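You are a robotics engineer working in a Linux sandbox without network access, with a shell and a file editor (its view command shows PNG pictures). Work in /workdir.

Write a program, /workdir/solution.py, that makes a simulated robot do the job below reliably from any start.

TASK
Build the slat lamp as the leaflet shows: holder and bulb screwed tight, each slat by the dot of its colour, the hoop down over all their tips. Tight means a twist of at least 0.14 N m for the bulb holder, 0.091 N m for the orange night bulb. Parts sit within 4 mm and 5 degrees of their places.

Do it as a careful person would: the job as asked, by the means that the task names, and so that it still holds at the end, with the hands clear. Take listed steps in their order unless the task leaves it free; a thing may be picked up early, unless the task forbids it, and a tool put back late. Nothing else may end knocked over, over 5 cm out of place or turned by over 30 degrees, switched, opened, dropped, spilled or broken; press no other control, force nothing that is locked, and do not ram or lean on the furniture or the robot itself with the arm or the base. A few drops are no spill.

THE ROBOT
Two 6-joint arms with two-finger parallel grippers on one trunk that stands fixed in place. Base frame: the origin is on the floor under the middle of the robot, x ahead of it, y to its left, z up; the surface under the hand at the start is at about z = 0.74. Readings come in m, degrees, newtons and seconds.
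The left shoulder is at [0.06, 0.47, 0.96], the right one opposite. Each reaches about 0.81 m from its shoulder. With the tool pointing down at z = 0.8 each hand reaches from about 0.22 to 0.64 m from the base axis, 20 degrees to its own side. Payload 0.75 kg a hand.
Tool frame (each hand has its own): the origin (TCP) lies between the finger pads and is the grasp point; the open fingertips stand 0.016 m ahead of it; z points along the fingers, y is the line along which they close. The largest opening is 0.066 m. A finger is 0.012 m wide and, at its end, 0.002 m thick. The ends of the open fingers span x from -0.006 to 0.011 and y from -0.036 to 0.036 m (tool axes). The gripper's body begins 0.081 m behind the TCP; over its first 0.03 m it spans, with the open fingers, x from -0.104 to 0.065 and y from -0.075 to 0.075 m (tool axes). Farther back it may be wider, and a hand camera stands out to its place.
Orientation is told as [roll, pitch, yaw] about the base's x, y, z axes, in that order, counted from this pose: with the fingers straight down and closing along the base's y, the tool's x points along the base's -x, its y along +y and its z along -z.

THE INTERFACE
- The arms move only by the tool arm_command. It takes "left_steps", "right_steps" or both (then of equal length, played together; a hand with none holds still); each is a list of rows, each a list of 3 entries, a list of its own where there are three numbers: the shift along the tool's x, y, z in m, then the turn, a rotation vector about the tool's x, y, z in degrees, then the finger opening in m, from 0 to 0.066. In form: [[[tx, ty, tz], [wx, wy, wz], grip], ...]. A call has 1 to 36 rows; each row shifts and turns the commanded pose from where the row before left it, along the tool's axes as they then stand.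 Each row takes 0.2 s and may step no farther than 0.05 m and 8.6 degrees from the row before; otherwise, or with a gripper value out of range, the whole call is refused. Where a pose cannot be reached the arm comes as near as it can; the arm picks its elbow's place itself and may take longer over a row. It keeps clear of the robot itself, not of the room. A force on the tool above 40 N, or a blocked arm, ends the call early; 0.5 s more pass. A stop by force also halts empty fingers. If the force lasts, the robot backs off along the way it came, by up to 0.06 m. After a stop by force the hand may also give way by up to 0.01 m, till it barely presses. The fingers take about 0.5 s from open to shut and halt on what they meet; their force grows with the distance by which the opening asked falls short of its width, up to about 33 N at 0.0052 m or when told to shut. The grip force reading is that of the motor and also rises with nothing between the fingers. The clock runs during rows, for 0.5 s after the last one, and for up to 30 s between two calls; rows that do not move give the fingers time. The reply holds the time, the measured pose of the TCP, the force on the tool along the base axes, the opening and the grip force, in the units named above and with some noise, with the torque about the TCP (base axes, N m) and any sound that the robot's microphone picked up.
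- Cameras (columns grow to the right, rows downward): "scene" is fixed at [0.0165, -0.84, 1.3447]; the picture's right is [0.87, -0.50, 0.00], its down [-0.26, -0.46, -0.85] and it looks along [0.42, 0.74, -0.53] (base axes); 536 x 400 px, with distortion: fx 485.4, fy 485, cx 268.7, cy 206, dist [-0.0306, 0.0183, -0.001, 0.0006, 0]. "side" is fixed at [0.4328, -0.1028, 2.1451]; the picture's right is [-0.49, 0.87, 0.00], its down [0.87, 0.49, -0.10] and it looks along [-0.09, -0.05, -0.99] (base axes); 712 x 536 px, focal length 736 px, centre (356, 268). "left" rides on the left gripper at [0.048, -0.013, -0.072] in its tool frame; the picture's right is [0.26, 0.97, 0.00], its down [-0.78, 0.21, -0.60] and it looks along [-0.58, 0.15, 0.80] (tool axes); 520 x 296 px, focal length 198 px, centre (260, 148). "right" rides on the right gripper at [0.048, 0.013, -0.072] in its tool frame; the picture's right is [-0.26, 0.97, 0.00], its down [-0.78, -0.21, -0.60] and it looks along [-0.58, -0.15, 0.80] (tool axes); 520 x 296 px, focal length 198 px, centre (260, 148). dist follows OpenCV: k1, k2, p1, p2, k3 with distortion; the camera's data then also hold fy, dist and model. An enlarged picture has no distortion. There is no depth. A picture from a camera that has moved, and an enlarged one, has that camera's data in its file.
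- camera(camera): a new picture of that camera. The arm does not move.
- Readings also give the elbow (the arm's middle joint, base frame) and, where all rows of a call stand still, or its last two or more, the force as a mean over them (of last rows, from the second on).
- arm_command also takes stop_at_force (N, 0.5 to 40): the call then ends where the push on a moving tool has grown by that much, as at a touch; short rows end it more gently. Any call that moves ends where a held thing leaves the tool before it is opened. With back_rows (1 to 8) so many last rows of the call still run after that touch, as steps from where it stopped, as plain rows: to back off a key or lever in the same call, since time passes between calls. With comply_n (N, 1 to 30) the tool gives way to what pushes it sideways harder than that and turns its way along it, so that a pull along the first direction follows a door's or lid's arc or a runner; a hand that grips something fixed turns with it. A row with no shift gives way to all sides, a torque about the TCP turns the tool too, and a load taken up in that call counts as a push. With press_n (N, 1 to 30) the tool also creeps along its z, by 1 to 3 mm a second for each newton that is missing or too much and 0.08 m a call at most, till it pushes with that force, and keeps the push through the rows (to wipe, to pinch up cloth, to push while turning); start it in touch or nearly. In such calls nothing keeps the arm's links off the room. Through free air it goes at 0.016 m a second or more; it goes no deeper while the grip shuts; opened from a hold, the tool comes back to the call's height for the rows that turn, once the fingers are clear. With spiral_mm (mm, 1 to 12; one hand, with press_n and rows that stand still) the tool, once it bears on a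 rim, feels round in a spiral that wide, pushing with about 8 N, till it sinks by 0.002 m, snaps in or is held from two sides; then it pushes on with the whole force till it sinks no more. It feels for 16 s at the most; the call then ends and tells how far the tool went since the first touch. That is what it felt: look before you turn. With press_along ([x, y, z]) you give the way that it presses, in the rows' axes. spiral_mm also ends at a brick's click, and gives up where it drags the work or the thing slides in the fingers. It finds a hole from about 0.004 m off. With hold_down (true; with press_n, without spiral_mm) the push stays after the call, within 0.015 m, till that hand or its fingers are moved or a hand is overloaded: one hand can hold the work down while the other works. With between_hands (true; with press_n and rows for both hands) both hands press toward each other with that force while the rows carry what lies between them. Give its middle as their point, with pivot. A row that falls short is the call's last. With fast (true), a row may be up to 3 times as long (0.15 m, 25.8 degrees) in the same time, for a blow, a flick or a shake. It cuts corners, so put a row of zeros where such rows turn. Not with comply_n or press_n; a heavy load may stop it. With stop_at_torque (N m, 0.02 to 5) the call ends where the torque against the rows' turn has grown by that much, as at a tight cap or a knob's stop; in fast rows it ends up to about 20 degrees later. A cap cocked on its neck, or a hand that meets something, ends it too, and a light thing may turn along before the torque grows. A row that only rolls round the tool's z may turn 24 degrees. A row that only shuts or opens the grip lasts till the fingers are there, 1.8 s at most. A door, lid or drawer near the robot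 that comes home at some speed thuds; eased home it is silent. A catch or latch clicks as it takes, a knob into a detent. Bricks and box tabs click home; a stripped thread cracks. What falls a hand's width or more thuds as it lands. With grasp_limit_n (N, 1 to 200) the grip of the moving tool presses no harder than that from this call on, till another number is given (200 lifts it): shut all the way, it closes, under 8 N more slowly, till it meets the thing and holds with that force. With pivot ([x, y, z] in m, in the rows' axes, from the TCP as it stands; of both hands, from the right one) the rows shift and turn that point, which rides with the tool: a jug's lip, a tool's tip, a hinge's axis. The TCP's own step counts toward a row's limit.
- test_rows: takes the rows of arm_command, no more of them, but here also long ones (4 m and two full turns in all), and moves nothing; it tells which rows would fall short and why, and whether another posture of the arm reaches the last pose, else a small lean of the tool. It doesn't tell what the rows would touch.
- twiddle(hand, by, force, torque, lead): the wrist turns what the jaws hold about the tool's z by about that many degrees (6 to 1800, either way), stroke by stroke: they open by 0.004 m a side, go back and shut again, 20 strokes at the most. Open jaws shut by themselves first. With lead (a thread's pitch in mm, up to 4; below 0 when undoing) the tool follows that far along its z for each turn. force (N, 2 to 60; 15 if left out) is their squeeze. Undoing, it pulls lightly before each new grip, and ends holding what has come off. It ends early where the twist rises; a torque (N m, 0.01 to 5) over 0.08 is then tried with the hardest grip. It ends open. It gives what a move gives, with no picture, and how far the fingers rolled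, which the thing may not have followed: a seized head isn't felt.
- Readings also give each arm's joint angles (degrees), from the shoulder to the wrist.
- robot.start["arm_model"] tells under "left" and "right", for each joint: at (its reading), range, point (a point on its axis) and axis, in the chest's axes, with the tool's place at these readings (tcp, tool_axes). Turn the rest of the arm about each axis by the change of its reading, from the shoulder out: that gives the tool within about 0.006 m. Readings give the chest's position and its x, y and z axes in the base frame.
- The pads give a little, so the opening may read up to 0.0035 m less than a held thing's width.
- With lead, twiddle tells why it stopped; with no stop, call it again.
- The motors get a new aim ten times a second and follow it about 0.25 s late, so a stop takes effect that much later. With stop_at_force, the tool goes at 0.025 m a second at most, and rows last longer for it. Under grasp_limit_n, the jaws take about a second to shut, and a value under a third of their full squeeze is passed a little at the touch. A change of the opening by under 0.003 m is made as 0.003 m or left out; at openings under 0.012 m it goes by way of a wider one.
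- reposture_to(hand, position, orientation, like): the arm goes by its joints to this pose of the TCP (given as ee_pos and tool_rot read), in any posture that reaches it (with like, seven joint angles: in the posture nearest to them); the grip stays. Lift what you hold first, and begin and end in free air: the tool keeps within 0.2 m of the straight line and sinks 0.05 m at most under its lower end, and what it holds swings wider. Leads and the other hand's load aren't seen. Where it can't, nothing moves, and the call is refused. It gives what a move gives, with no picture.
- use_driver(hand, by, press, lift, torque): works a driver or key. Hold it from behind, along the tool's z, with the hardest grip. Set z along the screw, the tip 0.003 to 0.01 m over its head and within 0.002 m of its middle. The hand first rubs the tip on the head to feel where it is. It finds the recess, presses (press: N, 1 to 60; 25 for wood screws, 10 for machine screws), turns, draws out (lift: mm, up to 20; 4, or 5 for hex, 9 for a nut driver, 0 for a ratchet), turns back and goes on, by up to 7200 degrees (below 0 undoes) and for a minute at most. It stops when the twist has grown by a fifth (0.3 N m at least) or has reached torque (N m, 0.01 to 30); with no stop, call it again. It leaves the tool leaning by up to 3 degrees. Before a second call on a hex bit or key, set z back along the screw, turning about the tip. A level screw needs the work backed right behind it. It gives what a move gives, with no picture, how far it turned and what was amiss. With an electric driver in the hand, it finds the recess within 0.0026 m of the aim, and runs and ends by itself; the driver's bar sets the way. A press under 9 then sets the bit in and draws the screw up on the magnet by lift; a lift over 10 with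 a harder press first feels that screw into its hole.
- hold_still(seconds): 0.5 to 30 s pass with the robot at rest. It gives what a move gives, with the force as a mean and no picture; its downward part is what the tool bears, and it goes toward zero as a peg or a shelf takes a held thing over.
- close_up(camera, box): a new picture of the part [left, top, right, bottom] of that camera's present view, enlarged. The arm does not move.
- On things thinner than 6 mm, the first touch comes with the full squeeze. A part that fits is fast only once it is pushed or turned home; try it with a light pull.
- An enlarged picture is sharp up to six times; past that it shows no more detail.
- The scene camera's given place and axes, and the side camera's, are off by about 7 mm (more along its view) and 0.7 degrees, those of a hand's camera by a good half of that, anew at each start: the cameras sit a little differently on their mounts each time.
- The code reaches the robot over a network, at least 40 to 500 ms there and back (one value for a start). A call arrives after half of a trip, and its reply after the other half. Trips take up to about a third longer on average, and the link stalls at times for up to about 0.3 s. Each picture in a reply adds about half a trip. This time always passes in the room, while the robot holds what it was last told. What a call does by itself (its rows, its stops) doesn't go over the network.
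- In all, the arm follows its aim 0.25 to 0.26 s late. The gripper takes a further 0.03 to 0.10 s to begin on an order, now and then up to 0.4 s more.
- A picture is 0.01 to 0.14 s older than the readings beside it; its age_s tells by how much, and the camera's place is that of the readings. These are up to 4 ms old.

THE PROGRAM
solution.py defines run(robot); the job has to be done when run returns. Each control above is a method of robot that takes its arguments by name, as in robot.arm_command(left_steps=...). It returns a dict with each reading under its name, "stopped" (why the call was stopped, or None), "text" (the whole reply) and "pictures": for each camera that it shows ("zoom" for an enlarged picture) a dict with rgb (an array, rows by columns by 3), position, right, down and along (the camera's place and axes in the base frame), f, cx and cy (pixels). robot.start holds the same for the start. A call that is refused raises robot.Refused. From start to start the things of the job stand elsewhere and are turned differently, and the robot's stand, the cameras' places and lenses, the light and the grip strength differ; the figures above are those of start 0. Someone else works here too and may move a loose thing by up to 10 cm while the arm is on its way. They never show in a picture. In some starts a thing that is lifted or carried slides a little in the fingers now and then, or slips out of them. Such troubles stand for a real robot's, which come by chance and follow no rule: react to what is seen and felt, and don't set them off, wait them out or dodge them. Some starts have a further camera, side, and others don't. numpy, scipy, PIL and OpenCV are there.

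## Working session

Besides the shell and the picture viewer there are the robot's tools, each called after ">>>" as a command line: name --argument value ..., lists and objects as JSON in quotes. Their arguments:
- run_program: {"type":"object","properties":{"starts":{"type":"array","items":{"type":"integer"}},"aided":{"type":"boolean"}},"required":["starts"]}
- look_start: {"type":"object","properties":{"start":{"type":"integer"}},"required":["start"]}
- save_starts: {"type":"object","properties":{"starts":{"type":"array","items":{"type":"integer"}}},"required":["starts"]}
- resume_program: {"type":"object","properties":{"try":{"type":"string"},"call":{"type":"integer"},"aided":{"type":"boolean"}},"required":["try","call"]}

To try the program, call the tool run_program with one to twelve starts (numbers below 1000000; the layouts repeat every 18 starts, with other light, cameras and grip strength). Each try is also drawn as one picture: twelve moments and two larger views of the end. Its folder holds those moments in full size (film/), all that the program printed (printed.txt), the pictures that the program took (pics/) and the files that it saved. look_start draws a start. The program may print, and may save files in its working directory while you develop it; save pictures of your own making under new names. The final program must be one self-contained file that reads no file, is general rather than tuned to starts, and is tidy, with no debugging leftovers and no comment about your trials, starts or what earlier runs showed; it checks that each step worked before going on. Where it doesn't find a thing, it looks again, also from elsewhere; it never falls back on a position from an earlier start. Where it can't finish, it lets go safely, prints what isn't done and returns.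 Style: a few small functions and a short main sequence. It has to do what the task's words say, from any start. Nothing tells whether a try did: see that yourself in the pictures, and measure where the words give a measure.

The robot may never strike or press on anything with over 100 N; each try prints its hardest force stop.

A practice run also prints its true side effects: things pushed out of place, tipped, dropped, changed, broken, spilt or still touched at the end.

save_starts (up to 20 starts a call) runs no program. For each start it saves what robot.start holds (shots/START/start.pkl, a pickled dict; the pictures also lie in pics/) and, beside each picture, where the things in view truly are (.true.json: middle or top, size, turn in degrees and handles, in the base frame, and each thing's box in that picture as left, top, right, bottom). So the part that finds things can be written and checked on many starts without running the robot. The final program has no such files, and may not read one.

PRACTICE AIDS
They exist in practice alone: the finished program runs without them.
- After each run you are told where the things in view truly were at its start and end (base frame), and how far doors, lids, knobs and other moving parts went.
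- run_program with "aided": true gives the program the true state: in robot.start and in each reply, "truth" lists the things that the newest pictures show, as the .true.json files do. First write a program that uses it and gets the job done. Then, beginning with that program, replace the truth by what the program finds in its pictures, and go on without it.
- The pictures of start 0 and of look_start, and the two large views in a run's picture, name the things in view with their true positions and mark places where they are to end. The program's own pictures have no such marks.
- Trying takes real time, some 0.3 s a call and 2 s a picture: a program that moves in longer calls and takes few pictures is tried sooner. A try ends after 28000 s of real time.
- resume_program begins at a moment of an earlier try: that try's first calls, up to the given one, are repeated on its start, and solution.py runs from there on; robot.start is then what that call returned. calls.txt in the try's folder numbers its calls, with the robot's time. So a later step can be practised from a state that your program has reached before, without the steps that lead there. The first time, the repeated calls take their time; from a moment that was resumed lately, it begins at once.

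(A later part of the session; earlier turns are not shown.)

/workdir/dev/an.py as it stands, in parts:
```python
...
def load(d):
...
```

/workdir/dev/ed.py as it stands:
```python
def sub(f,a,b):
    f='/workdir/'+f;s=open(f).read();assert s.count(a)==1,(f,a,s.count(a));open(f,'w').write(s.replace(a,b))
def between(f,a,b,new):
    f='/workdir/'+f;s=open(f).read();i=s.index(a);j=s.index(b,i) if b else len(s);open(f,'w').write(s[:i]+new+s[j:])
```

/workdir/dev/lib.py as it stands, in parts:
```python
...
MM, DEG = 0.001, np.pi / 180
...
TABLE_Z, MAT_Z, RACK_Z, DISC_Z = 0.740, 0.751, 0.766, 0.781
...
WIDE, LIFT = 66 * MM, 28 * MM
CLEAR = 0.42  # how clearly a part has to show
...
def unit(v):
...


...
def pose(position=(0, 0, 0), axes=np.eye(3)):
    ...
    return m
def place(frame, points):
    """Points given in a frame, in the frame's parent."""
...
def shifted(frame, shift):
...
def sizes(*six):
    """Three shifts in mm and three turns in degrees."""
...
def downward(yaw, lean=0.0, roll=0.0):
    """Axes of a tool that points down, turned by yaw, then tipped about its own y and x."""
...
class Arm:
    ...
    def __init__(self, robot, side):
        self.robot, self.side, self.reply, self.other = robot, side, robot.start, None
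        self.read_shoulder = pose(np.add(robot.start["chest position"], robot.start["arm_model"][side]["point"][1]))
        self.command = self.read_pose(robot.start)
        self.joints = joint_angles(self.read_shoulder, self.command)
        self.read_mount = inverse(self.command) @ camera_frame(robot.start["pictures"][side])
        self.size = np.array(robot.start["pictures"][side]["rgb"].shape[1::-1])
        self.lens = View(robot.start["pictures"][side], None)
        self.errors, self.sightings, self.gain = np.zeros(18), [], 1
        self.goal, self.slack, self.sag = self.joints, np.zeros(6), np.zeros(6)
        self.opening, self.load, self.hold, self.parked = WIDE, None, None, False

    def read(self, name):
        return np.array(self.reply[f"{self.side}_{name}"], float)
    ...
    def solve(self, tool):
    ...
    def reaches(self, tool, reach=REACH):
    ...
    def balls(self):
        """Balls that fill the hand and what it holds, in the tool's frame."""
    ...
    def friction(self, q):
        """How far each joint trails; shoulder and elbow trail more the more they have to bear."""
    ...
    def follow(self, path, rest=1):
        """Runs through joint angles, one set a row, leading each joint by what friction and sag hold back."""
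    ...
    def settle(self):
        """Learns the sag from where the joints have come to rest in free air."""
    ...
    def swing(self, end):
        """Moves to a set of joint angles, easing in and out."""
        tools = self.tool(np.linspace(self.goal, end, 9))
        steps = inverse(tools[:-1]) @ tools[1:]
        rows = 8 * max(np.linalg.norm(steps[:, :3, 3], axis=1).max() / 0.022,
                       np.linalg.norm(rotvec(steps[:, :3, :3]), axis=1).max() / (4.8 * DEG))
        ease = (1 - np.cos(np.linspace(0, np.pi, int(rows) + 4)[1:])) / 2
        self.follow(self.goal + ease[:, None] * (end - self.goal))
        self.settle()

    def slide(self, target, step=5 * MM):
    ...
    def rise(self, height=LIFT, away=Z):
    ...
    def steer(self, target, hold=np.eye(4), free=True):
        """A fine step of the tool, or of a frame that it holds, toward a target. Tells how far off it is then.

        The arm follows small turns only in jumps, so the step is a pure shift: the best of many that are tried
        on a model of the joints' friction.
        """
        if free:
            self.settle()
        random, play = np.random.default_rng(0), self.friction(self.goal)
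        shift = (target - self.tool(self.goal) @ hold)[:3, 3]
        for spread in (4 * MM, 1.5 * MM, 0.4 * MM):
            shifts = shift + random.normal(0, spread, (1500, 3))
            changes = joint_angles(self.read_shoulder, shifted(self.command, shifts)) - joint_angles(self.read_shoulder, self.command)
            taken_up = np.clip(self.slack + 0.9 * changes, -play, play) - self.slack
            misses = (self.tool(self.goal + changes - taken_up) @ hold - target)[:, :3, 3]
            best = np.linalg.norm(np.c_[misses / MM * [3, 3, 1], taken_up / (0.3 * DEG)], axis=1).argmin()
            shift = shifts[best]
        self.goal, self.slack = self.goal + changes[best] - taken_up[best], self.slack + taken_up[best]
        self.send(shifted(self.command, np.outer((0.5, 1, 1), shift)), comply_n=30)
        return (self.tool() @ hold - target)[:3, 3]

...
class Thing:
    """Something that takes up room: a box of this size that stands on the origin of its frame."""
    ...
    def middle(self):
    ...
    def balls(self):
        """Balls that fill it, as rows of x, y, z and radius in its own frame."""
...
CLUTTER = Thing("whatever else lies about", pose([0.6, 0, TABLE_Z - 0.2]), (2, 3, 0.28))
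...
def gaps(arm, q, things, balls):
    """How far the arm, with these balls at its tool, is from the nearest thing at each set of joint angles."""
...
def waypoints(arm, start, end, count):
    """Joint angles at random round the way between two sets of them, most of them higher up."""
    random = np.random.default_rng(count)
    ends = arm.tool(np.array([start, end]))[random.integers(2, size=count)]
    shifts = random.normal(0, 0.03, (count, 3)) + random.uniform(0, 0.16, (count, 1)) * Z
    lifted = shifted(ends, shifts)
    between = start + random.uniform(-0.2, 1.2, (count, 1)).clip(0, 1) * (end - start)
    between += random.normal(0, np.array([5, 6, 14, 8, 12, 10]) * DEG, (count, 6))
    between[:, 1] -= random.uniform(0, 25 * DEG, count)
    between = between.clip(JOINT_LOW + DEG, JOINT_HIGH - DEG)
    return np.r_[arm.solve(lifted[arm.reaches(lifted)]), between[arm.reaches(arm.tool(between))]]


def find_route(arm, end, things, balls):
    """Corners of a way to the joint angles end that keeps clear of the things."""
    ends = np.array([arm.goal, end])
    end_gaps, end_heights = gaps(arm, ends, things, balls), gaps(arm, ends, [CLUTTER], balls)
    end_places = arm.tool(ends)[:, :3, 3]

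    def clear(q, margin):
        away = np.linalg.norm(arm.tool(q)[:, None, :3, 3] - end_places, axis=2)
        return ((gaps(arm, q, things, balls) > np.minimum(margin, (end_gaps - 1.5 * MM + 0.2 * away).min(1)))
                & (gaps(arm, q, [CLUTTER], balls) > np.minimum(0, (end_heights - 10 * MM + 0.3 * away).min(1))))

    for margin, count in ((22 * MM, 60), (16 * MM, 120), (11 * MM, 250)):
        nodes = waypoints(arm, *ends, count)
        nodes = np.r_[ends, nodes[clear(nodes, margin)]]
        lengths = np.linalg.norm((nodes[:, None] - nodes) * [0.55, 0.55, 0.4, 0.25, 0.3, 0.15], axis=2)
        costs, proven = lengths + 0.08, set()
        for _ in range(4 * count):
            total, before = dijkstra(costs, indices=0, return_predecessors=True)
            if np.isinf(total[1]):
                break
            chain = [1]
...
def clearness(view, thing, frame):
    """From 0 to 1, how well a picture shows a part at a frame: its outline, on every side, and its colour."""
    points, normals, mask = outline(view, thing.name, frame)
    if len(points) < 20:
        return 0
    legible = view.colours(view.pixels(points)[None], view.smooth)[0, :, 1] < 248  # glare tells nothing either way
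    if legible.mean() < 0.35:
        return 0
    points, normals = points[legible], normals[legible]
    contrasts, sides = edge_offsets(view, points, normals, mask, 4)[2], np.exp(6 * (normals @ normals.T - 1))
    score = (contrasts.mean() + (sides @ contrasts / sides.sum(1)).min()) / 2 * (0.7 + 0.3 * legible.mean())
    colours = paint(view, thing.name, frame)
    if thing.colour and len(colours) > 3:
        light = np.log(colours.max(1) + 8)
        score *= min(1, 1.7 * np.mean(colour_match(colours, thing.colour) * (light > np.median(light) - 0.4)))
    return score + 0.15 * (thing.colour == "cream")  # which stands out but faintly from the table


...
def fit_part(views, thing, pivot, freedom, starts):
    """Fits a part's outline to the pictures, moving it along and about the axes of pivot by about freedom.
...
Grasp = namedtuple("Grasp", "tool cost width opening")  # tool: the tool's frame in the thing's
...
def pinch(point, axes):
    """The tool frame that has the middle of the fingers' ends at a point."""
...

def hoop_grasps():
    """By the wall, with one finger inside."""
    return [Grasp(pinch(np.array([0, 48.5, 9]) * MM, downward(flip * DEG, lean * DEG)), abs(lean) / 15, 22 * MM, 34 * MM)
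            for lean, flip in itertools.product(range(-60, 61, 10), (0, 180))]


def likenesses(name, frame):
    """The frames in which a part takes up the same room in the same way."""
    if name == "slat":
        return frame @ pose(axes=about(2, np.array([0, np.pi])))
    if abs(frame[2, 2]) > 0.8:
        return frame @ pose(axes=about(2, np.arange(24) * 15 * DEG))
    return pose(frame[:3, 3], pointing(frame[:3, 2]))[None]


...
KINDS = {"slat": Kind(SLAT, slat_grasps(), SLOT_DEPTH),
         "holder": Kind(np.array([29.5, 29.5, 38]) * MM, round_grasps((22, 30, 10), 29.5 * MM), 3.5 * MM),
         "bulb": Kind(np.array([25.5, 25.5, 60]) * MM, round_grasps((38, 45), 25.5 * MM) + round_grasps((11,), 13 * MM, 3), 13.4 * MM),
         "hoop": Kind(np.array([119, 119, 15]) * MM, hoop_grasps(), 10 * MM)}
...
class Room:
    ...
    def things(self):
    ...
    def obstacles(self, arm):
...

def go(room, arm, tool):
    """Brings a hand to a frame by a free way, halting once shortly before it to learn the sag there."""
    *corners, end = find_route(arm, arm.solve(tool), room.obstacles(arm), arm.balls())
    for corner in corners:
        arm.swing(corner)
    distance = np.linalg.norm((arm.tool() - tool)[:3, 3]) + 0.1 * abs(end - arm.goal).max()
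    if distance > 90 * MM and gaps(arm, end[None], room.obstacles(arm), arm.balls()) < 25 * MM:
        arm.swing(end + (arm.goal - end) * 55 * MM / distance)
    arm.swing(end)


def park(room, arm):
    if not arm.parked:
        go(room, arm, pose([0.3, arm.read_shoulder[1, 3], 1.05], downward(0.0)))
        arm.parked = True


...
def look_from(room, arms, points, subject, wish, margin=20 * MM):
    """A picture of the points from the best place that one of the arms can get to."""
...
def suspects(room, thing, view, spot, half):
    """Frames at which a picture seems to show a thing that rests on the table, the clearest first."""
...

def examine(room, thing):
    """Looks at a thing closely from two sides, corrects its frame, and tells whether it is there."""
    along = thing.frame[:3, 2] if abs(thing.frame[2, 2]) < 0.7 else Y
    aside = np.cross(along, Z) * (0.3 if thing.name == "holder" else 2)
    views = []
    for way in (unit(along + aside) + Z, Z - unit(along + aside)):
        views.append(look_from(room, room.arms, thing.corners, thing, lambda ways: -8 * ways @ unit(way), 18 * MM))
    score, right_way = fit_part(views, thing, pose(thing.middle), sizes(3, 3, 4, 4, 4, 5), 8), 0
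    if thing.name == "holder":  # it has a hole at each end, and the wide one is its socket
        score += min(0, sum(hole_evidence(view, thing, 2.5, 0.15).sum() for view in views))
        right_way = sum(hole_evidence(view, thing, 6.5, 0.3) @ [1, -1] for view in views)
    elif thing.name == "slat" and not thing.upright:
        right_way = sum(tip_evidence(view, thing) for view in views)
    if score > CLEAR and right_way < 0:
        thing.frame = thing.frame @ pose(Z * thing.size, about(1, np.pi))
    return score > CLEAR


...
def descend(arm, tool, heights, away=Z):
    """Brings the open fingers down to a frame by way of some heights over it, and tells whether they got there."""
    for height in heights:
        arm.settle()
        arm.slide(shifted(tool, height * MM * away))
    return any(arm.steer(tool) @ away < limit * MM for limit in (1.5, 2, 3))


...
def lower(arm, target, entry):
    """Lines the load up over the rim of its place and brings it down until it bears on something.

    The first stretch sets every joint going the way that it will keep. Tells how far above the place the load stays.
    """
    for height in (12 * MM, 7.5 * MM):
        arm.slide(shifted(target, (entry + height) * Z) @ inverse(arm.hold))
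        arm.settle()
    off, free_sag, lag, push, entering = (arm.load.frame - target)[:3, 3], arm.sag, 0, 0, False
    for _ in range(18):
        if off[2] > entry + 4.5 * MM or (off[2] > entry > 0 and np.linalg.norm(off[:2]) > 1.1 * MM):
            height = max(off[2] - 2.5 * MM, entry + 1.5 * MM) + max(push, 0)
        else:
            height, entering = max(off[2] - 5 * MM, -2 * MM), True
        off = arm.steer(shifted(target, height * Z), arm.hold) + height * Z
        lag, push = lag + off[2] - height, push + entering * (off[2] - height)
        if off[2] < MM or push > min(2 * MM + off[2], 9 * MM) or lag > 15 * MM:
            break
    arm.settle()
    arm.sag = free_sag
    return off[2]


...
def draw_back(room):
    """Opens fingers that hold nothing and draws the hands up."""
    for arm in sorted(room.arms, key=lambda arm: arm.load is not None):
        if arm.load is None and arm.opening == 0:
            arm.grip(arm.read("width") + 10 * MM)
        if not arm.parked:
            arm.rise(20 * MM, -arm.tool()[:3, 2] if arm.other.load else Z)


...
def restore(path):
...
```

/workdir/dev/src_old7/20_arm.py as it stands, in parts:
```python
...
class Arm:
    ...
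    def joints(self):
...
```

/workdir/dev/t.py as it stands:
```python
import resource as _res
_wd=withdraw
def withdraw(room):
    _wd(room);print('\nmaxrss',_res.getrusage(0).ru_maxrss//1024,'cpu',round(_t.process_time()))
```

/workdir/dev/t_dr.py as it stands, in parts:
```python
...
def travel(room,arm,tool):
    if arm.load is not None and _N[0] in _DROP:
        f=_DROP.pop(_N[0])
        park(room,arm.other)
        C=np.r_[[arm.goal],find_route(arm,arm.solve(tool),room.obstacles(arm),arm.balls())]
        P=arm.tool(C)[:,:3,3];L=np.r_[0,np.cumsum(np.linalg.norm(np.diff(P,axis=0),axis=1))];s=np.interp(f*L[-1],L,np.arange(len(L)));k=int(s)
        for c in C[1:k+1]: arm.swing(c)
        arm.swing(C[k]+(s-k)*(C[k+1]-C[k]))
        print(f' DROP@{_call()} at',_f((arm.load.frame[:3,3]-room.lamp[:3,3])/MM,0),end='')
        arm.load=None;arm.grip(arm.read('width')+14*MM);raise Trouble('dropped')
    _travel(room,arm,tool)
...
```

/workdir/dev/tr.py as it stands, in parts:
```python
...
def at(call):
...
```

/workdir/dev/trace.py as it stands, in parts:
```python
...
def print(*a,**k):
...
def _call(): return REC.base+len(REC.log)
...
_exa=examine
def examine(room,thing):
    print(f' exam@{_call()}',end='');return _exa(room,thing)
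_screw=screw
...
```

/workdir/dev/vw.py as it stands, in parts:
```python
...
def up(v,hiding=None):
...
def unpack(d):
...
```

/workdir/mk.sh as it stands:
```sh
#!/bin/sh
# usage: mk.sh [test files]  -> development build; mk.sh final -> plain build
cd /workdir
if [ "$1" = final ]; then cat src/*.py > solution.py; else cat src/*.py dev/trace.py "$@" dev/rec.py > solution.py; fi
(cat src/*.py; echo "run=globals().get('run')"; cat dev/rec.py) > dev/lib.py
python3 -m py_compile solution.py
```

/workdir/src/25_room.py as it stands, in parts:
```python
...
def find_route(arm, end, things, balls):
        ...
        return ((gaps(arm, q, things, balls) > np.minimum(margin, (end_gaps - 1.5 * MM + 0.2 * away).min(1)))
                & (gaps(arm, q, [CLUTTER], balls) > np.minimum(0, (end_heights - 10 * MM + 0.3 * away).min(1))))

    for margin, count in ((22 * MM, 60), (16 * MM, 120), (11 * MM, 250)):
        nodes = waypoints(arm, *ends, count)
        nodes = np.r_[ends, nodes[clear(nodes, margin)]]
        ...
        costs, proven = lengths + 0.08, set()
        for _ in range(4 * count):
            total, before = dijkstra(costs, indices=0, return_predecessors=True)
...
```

View /workdir/m.png

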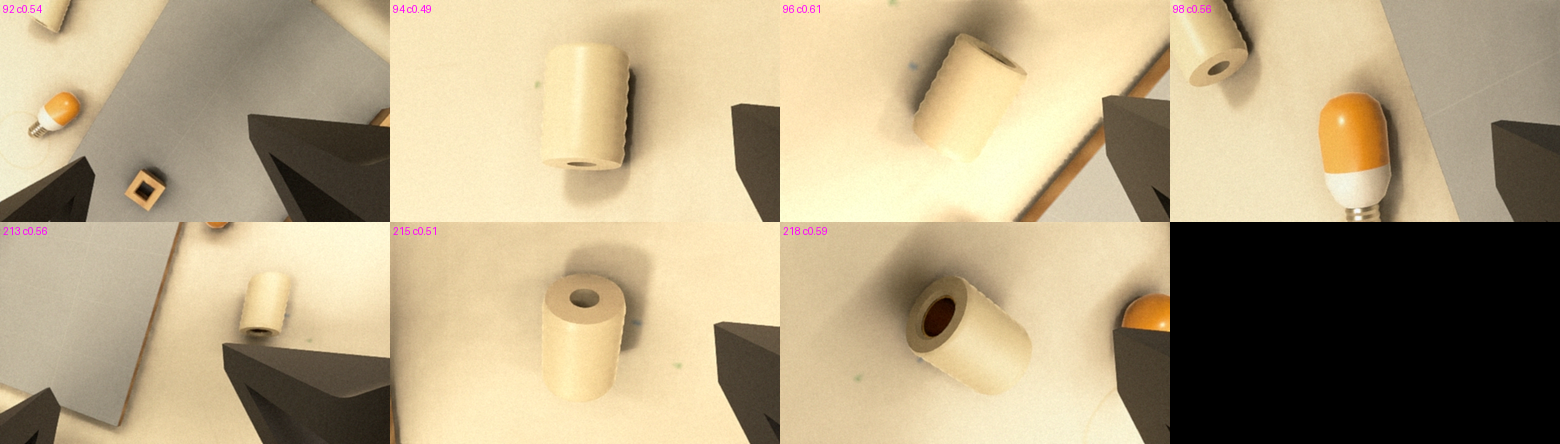

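```bash
cd /workdir/dev && python3 - <<'E'
from ed import *
f='src/20_arm.py'
sub(f,'''        self.opening, self.load, self.hold, self.parked = WIDE, None, None, False
''','''        self.opening, self.load, self.hold, self.parked = WIDE, None, None, False
        self.trail, self.random = [self.joints], np.random.default_rng(0)  # trail: where its last swings ended
''')
sub(f,'''        self.follow(self.goal + ease[:, None] * (end - self.goal))
''','''        self.follow(self.goal + ease[:, None] * (end - self.goal))
        self.trail = self.trail[-12:] + [end]
''')
sub(f,'''        random, play = np.random.default_rng(0), self.friction(self.goal)
''','''        play = self.friction(self.goal)
''')
sub(f,'shifts = shift + random.normal','shifts = shift + self.random.normal')
f='src/25_room.py'
sub(f,'    random = np.random.default_rng(count)\n','    random = arm.random\n')
sub(f,'(11 * MM, 250)):\n        nodes = waypoints(arm, *ends, count)','(11 * MM, 250))[:3 + escaping]:\n        nodes = np.r_[arm.trail, waypoints(arm, *ends, count)]'.replace('(11 * MM, 250))[:3 + escaping]','(11 * MM, 250), (4 * MM, 30))[:3 + needed]'))
sub(f,'''def find_route(arm, end, things, balls):
    """Corners of a way to the joint angles end that keeps clear of the things."""''','''def find_route(arm, end, things, balls, needed):
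    """Corners of a way to the joint angles end that keeps clear of the things; if it is badly needed, a narrow one will do."""''')
f='src/60_look.py'
sub(f,'def go(room, arm, tool):','def go(room, arm, tool, needed=False):')
sub(f,'room.obstacles(arm), arm.balls())\n    for corner','room.obstacles(arm), arm.balls(), needed)\n    for corner')
sub(f,'1.05], downward(0.0)))','1.05], downward(0.0)), needed=True)')
f='src/70_handle.py'
between(f,'    off, free_sag, lag, push, entering','    arm.settle()\n    arm.sag = free_sag','''    off, free_sag, lag, push = (arm.load.frame - target)[:3, 3], arm.sag, 0, 0
    for _ in range(18):
        before = off[2]
        lining_up = before > entry + 4.5 * MM or (before > entry > 0 and np.linalg.norm(off[:2]) > 1.1 * MM)
        height = max(before - 2.5 * MM, entry + 1.5 * MM) + max(push, 0) if lining_up else max(before - 5 * MM, -2 * MM)
        off = arm.steer(shifted(target, height * Z), arm.hold) + height * Z
        lag, push = lag + off[2] - height, 0 if lining_up else push + off[2] - height
        if off[2] < MM or lag > 15 * MM or (push > min(2 * MM + off[2], 9 * MM) and before - off[2] < 1.5 * MM):
            break
''')
sub(f,'''        if not arm.parked:
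            arm.rise(20''','''        if arm.reply.get("stopped") or gaps(arm, arm.joints[None], room.obstacles(arm), arm.balls()) < 15 * MM:
            arm.rise(20''')
sub(f,'and draws the hands up."""','and draws the hands back from what they are close to."""')
sub('src/40_sight.py','score + 0.15 *','score + 0.12 *')
f='src/65_find.py'
between(f,'def examine(room, thing):','    if thing.name == "holder":  # it has','''def examine(room, thing, lenient=True):
    """Looks at a thing closely from two sides, corrects its frame, and tells whether it is there."""
    along = thing.frame[:3, 2] if abs(thing.frame[2, 2]) < 0.7 else Y
    aside = np.cross(along, Z) * (0.3 if thing.name == "holder" else 2)
    views, freedom = [], sizes(3, 3, 4, 4, 4, 5)
    for way in (unit(along + aside) + Z, Z - unit(along + aside)):
        views.append(look_from(room, room.arms, thing.corners, thing, lambda ways: -8 * ways @ unit(way), 18 * MM))
    score, right_way = fit_part(views, thing, pose(thing.middle), freedom, 8), 0
    if score < CLEAR and lenient and thing.name != "slat":  # it may lie otherwise, or a little aside
        for thing.frame in suspects(room, thing, views[0], np.r_[thing.middle[:2], MAT_Z], 50 * MM)[:2]:
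            if fit_part(views, thing, pose(thing.middle), freedom, 4) > CLEAR + 0.04:
                return examine(room, thing, lenient=False)
''')
between('src/50_moves.py','def hoop_grasps','def likenesses','''def hoop_grasps():
    """By the wall, with one finger inside; higher up if the hand leans so far that this finger would meet the ring."""
    grasps = []
    for lean, flip in itertools.product(range(-60, 61, 10), (0, 180)):
        tool = pinch(np.array([0, 48.5, max(9, 5 + abs(lean) / 7.5)]) * MM, downward(flip * DEG, lean * DEG))
        grasps.append(Grasp(tool, (lean / 25) ** 2, 22 * MM, 34 * MM))
    return grasps


''')
sub('dev/trace.py',"""def examine(room,thing):
    print(f' exam@{_call()}',end='');return _exa(room,thing)""","""def examine(room,thing,**k):
    print(f' exam@{_call()}',end='');return _exa(room,thing,**k)""")
sub('dev/t_dr.py','room.obstacles(arm),arm.balls())]','room.obstacles(arm),arm.balls(),False)]')
E
cd .. && ./mk.sh dev/t.py && cd dev && cat > tr2.py <<'E'
from tr import *
import lib
for a in room.arms: a.random=np.random.default_rng(0)
R.trail=[]
for c in (519,522,523,526,527,528): at(c);R.trail.append(R.joints)
th=[p for p in room.parts if p.colour=='yellow' and abs(p.middle[1]-0.12)<0.02 and abs(p.middle[0]-.41)<.03][0]
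for c in (530,533,545):
    at(c);th.frame=pose(L.tool()[:3,3]-0.125*Z,th.frame[:3,:3])
    end=R.solve(pose([0.3,-0.47,1.05],downward(0.0)))
    for needed in (False,True):
        t=time.time()
        try: print(c,len(find_route(R,end,room.obstacles(R),R.balls(),needed)),time.time()-t)
        except NoWay as e: print(c,e,time.time()-t)
E
python3 tr2.py; cat > ex.py <<'E'
from an import *
import lib
d='/workdir/runs/043_start294';st,log,O=load(d)
room=restore(d+'/ck_find_base.pkl');room.parts=[]
for i in (15,16,18,24,28):
    o=O[i];V=[unpack(v) for v in o[2]];th=Thing('holder',o[3],KINDS['holder'].size,'cream');room.parts=[th]
    for th.frame in suspects(room,th,V[0],np.r_[th.middle[:2],MAT_Z],50*MM)[:2]:
        print(i,round(fit_part(V,th,pose(th.middle),sizes(3,3,4,4,4,5),4),2),(th.middle-place(O[70][4],Z*.019))/MM)
E
python3 ex.py
```

```text
530 there is no free way for the right arm 37.63908338546753
530 there is no free way for the right arm 41.32101488113403
533 there is no free way for the right arm 39.13805556297302
533 there is no free way for the right arm 38.730756759643555
545 there is no free way for the right arm 36.86622381210327
545 there is no free way for the right arm 39.022818088531494
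15 0.56 [-0.33 -0.5   0.34]
```

```bash
cd /workdir/dev && cat > tr3.py <<'E'
from tr import *
T=[]
for c in (519,522,523,526,527,528): at(c);T.append(R.joints)
th=[p for p in room.parts if p.colour=='yellow' and abs(p.middle[1]-0.12)<0.02 and abs(p.middle[0]-.41)<.03][0]
at(530);th.frame=pose(L.tool()[:3,3]-0.125*Z,th.frame[:3,:3])
for a,b in zip(T[::-1],T[-2::-1]):
    q=np.linspace(a,b,14)
    print({t.name:round(g/MM) for t in room.obstacles(R)+[CLUTTER] if (g:=gaps(R,q,[t],R.balls()).min())<0.022},gaps(R,q,room.obstacles(R),R.balls())/MM//1)
print(R.reaches(R.tool(np.array(T))))
E
python3 tr3.py
```

```text
{"robot's plate": 19} [19. 20. 21. 22. 24. 25. 27. 28. 30. 31. 33. 34. 36. 37.]
{"robot's plate": 20, 'hand': 17, 'fingers': 20} [37. 35. 29. 24. 21. 18. 16. 16. 17. 19. 23. 28. 24. 19.]
{"robot's plate": 20, 'hand': 22} [19. 22. 24. 26. 28. 25. 22. 21. 21. 23. 26. 30. 35. 32.]
{} [32. 32. 32. 33. 33. 34. 34. 35. 36. 37. 38. 39. 40. 41.]
{} [41. 23. 36. 50. 50. 50. 50. 50. 50. 50. 50. 50. 50. 50.]
[ True  True  True  True  True  True]
```

```bash
cd /workdir/dev && python3 - <<'E'
from ed import *
f='src/25_room.py'
sub(f,'(11 * MM, 250), (4 * MM, 30))[:3 + needed]','(11 * MM, 6), (11 * MM, 250), (4 * MM, 6))[:4 + needed]')
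sub(f,'range(4 * count)','range(3 * count + 200)')
E
cd .. && ./mk.sh dev/t.py && cd dev && python3 tr2.py; sed -n '/^def find_route/,/^def fixtures/p' ../src/25_room.py | head -24
```

```text
530 4 21.47110605239868
530 4 21.27963876724243
533 3 22.13731861114502
533 3 21.034756660461426
545 3 21.476171731948853
545 3 21.30064368247986
def find_route(arm, end, things, balls, needed):
    """Corners of a way to the joint angles end that keeps clear of the things; if it is badly needed, a narrow one will do."""
    ends = np.array([arm.goal, end])
    end_gaps, end_heights = gaps(arm, ends, things, balls), gaps(arm, ends, [CLUTTER], balls)
    end_places = arm.tool(ends)[:, :3, 3]

    def clear(q, margin):
        away = np.linalg.norm(arm.tool(q)[:, None, :3, 3] - end_places, axis=2)
        return ((gaps(arm, q, things, balls) > np.minimum(margin, (end_gaps - 1.5 * MM + 0.2 * away).min(1)))
                & (gaps(arm, q, [CLUTTER], balls) > np.minimum(0, (end_heights - 10 * MM + 0.3 * away).min(1))))

    for margin, count in ((22 * MM, 60), (16 * MM, 120), (11 * MM, 6), (11 * MM, 250), (4 * MM, 6))[:4 + needed]:
        nodes = np.r_[arm.trail, waypoints(arm, *ends, count)]
        nodes = np.r_[ends, nodes[clear(nodes, margin)]]
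        lengths = np.linalg.norm((nodes[:, None] - nodes) * [0.55, 0.55, 0.4, 0.25, 0.3, 0.15], axis=2)
        costs, proven = lengths + 0.08, set()
        for _ in range(3 * count + 200):
            total, before = dijkstra(costs, indices=0, return_predecessors=True)
            if np.isinf(total[1]):
                break
            chain = [1]
            while chain[0]:
                chain.insert(0, before[chain[0]])
            for a, b in set(zip(chain, chain[1:])) - proven:
```

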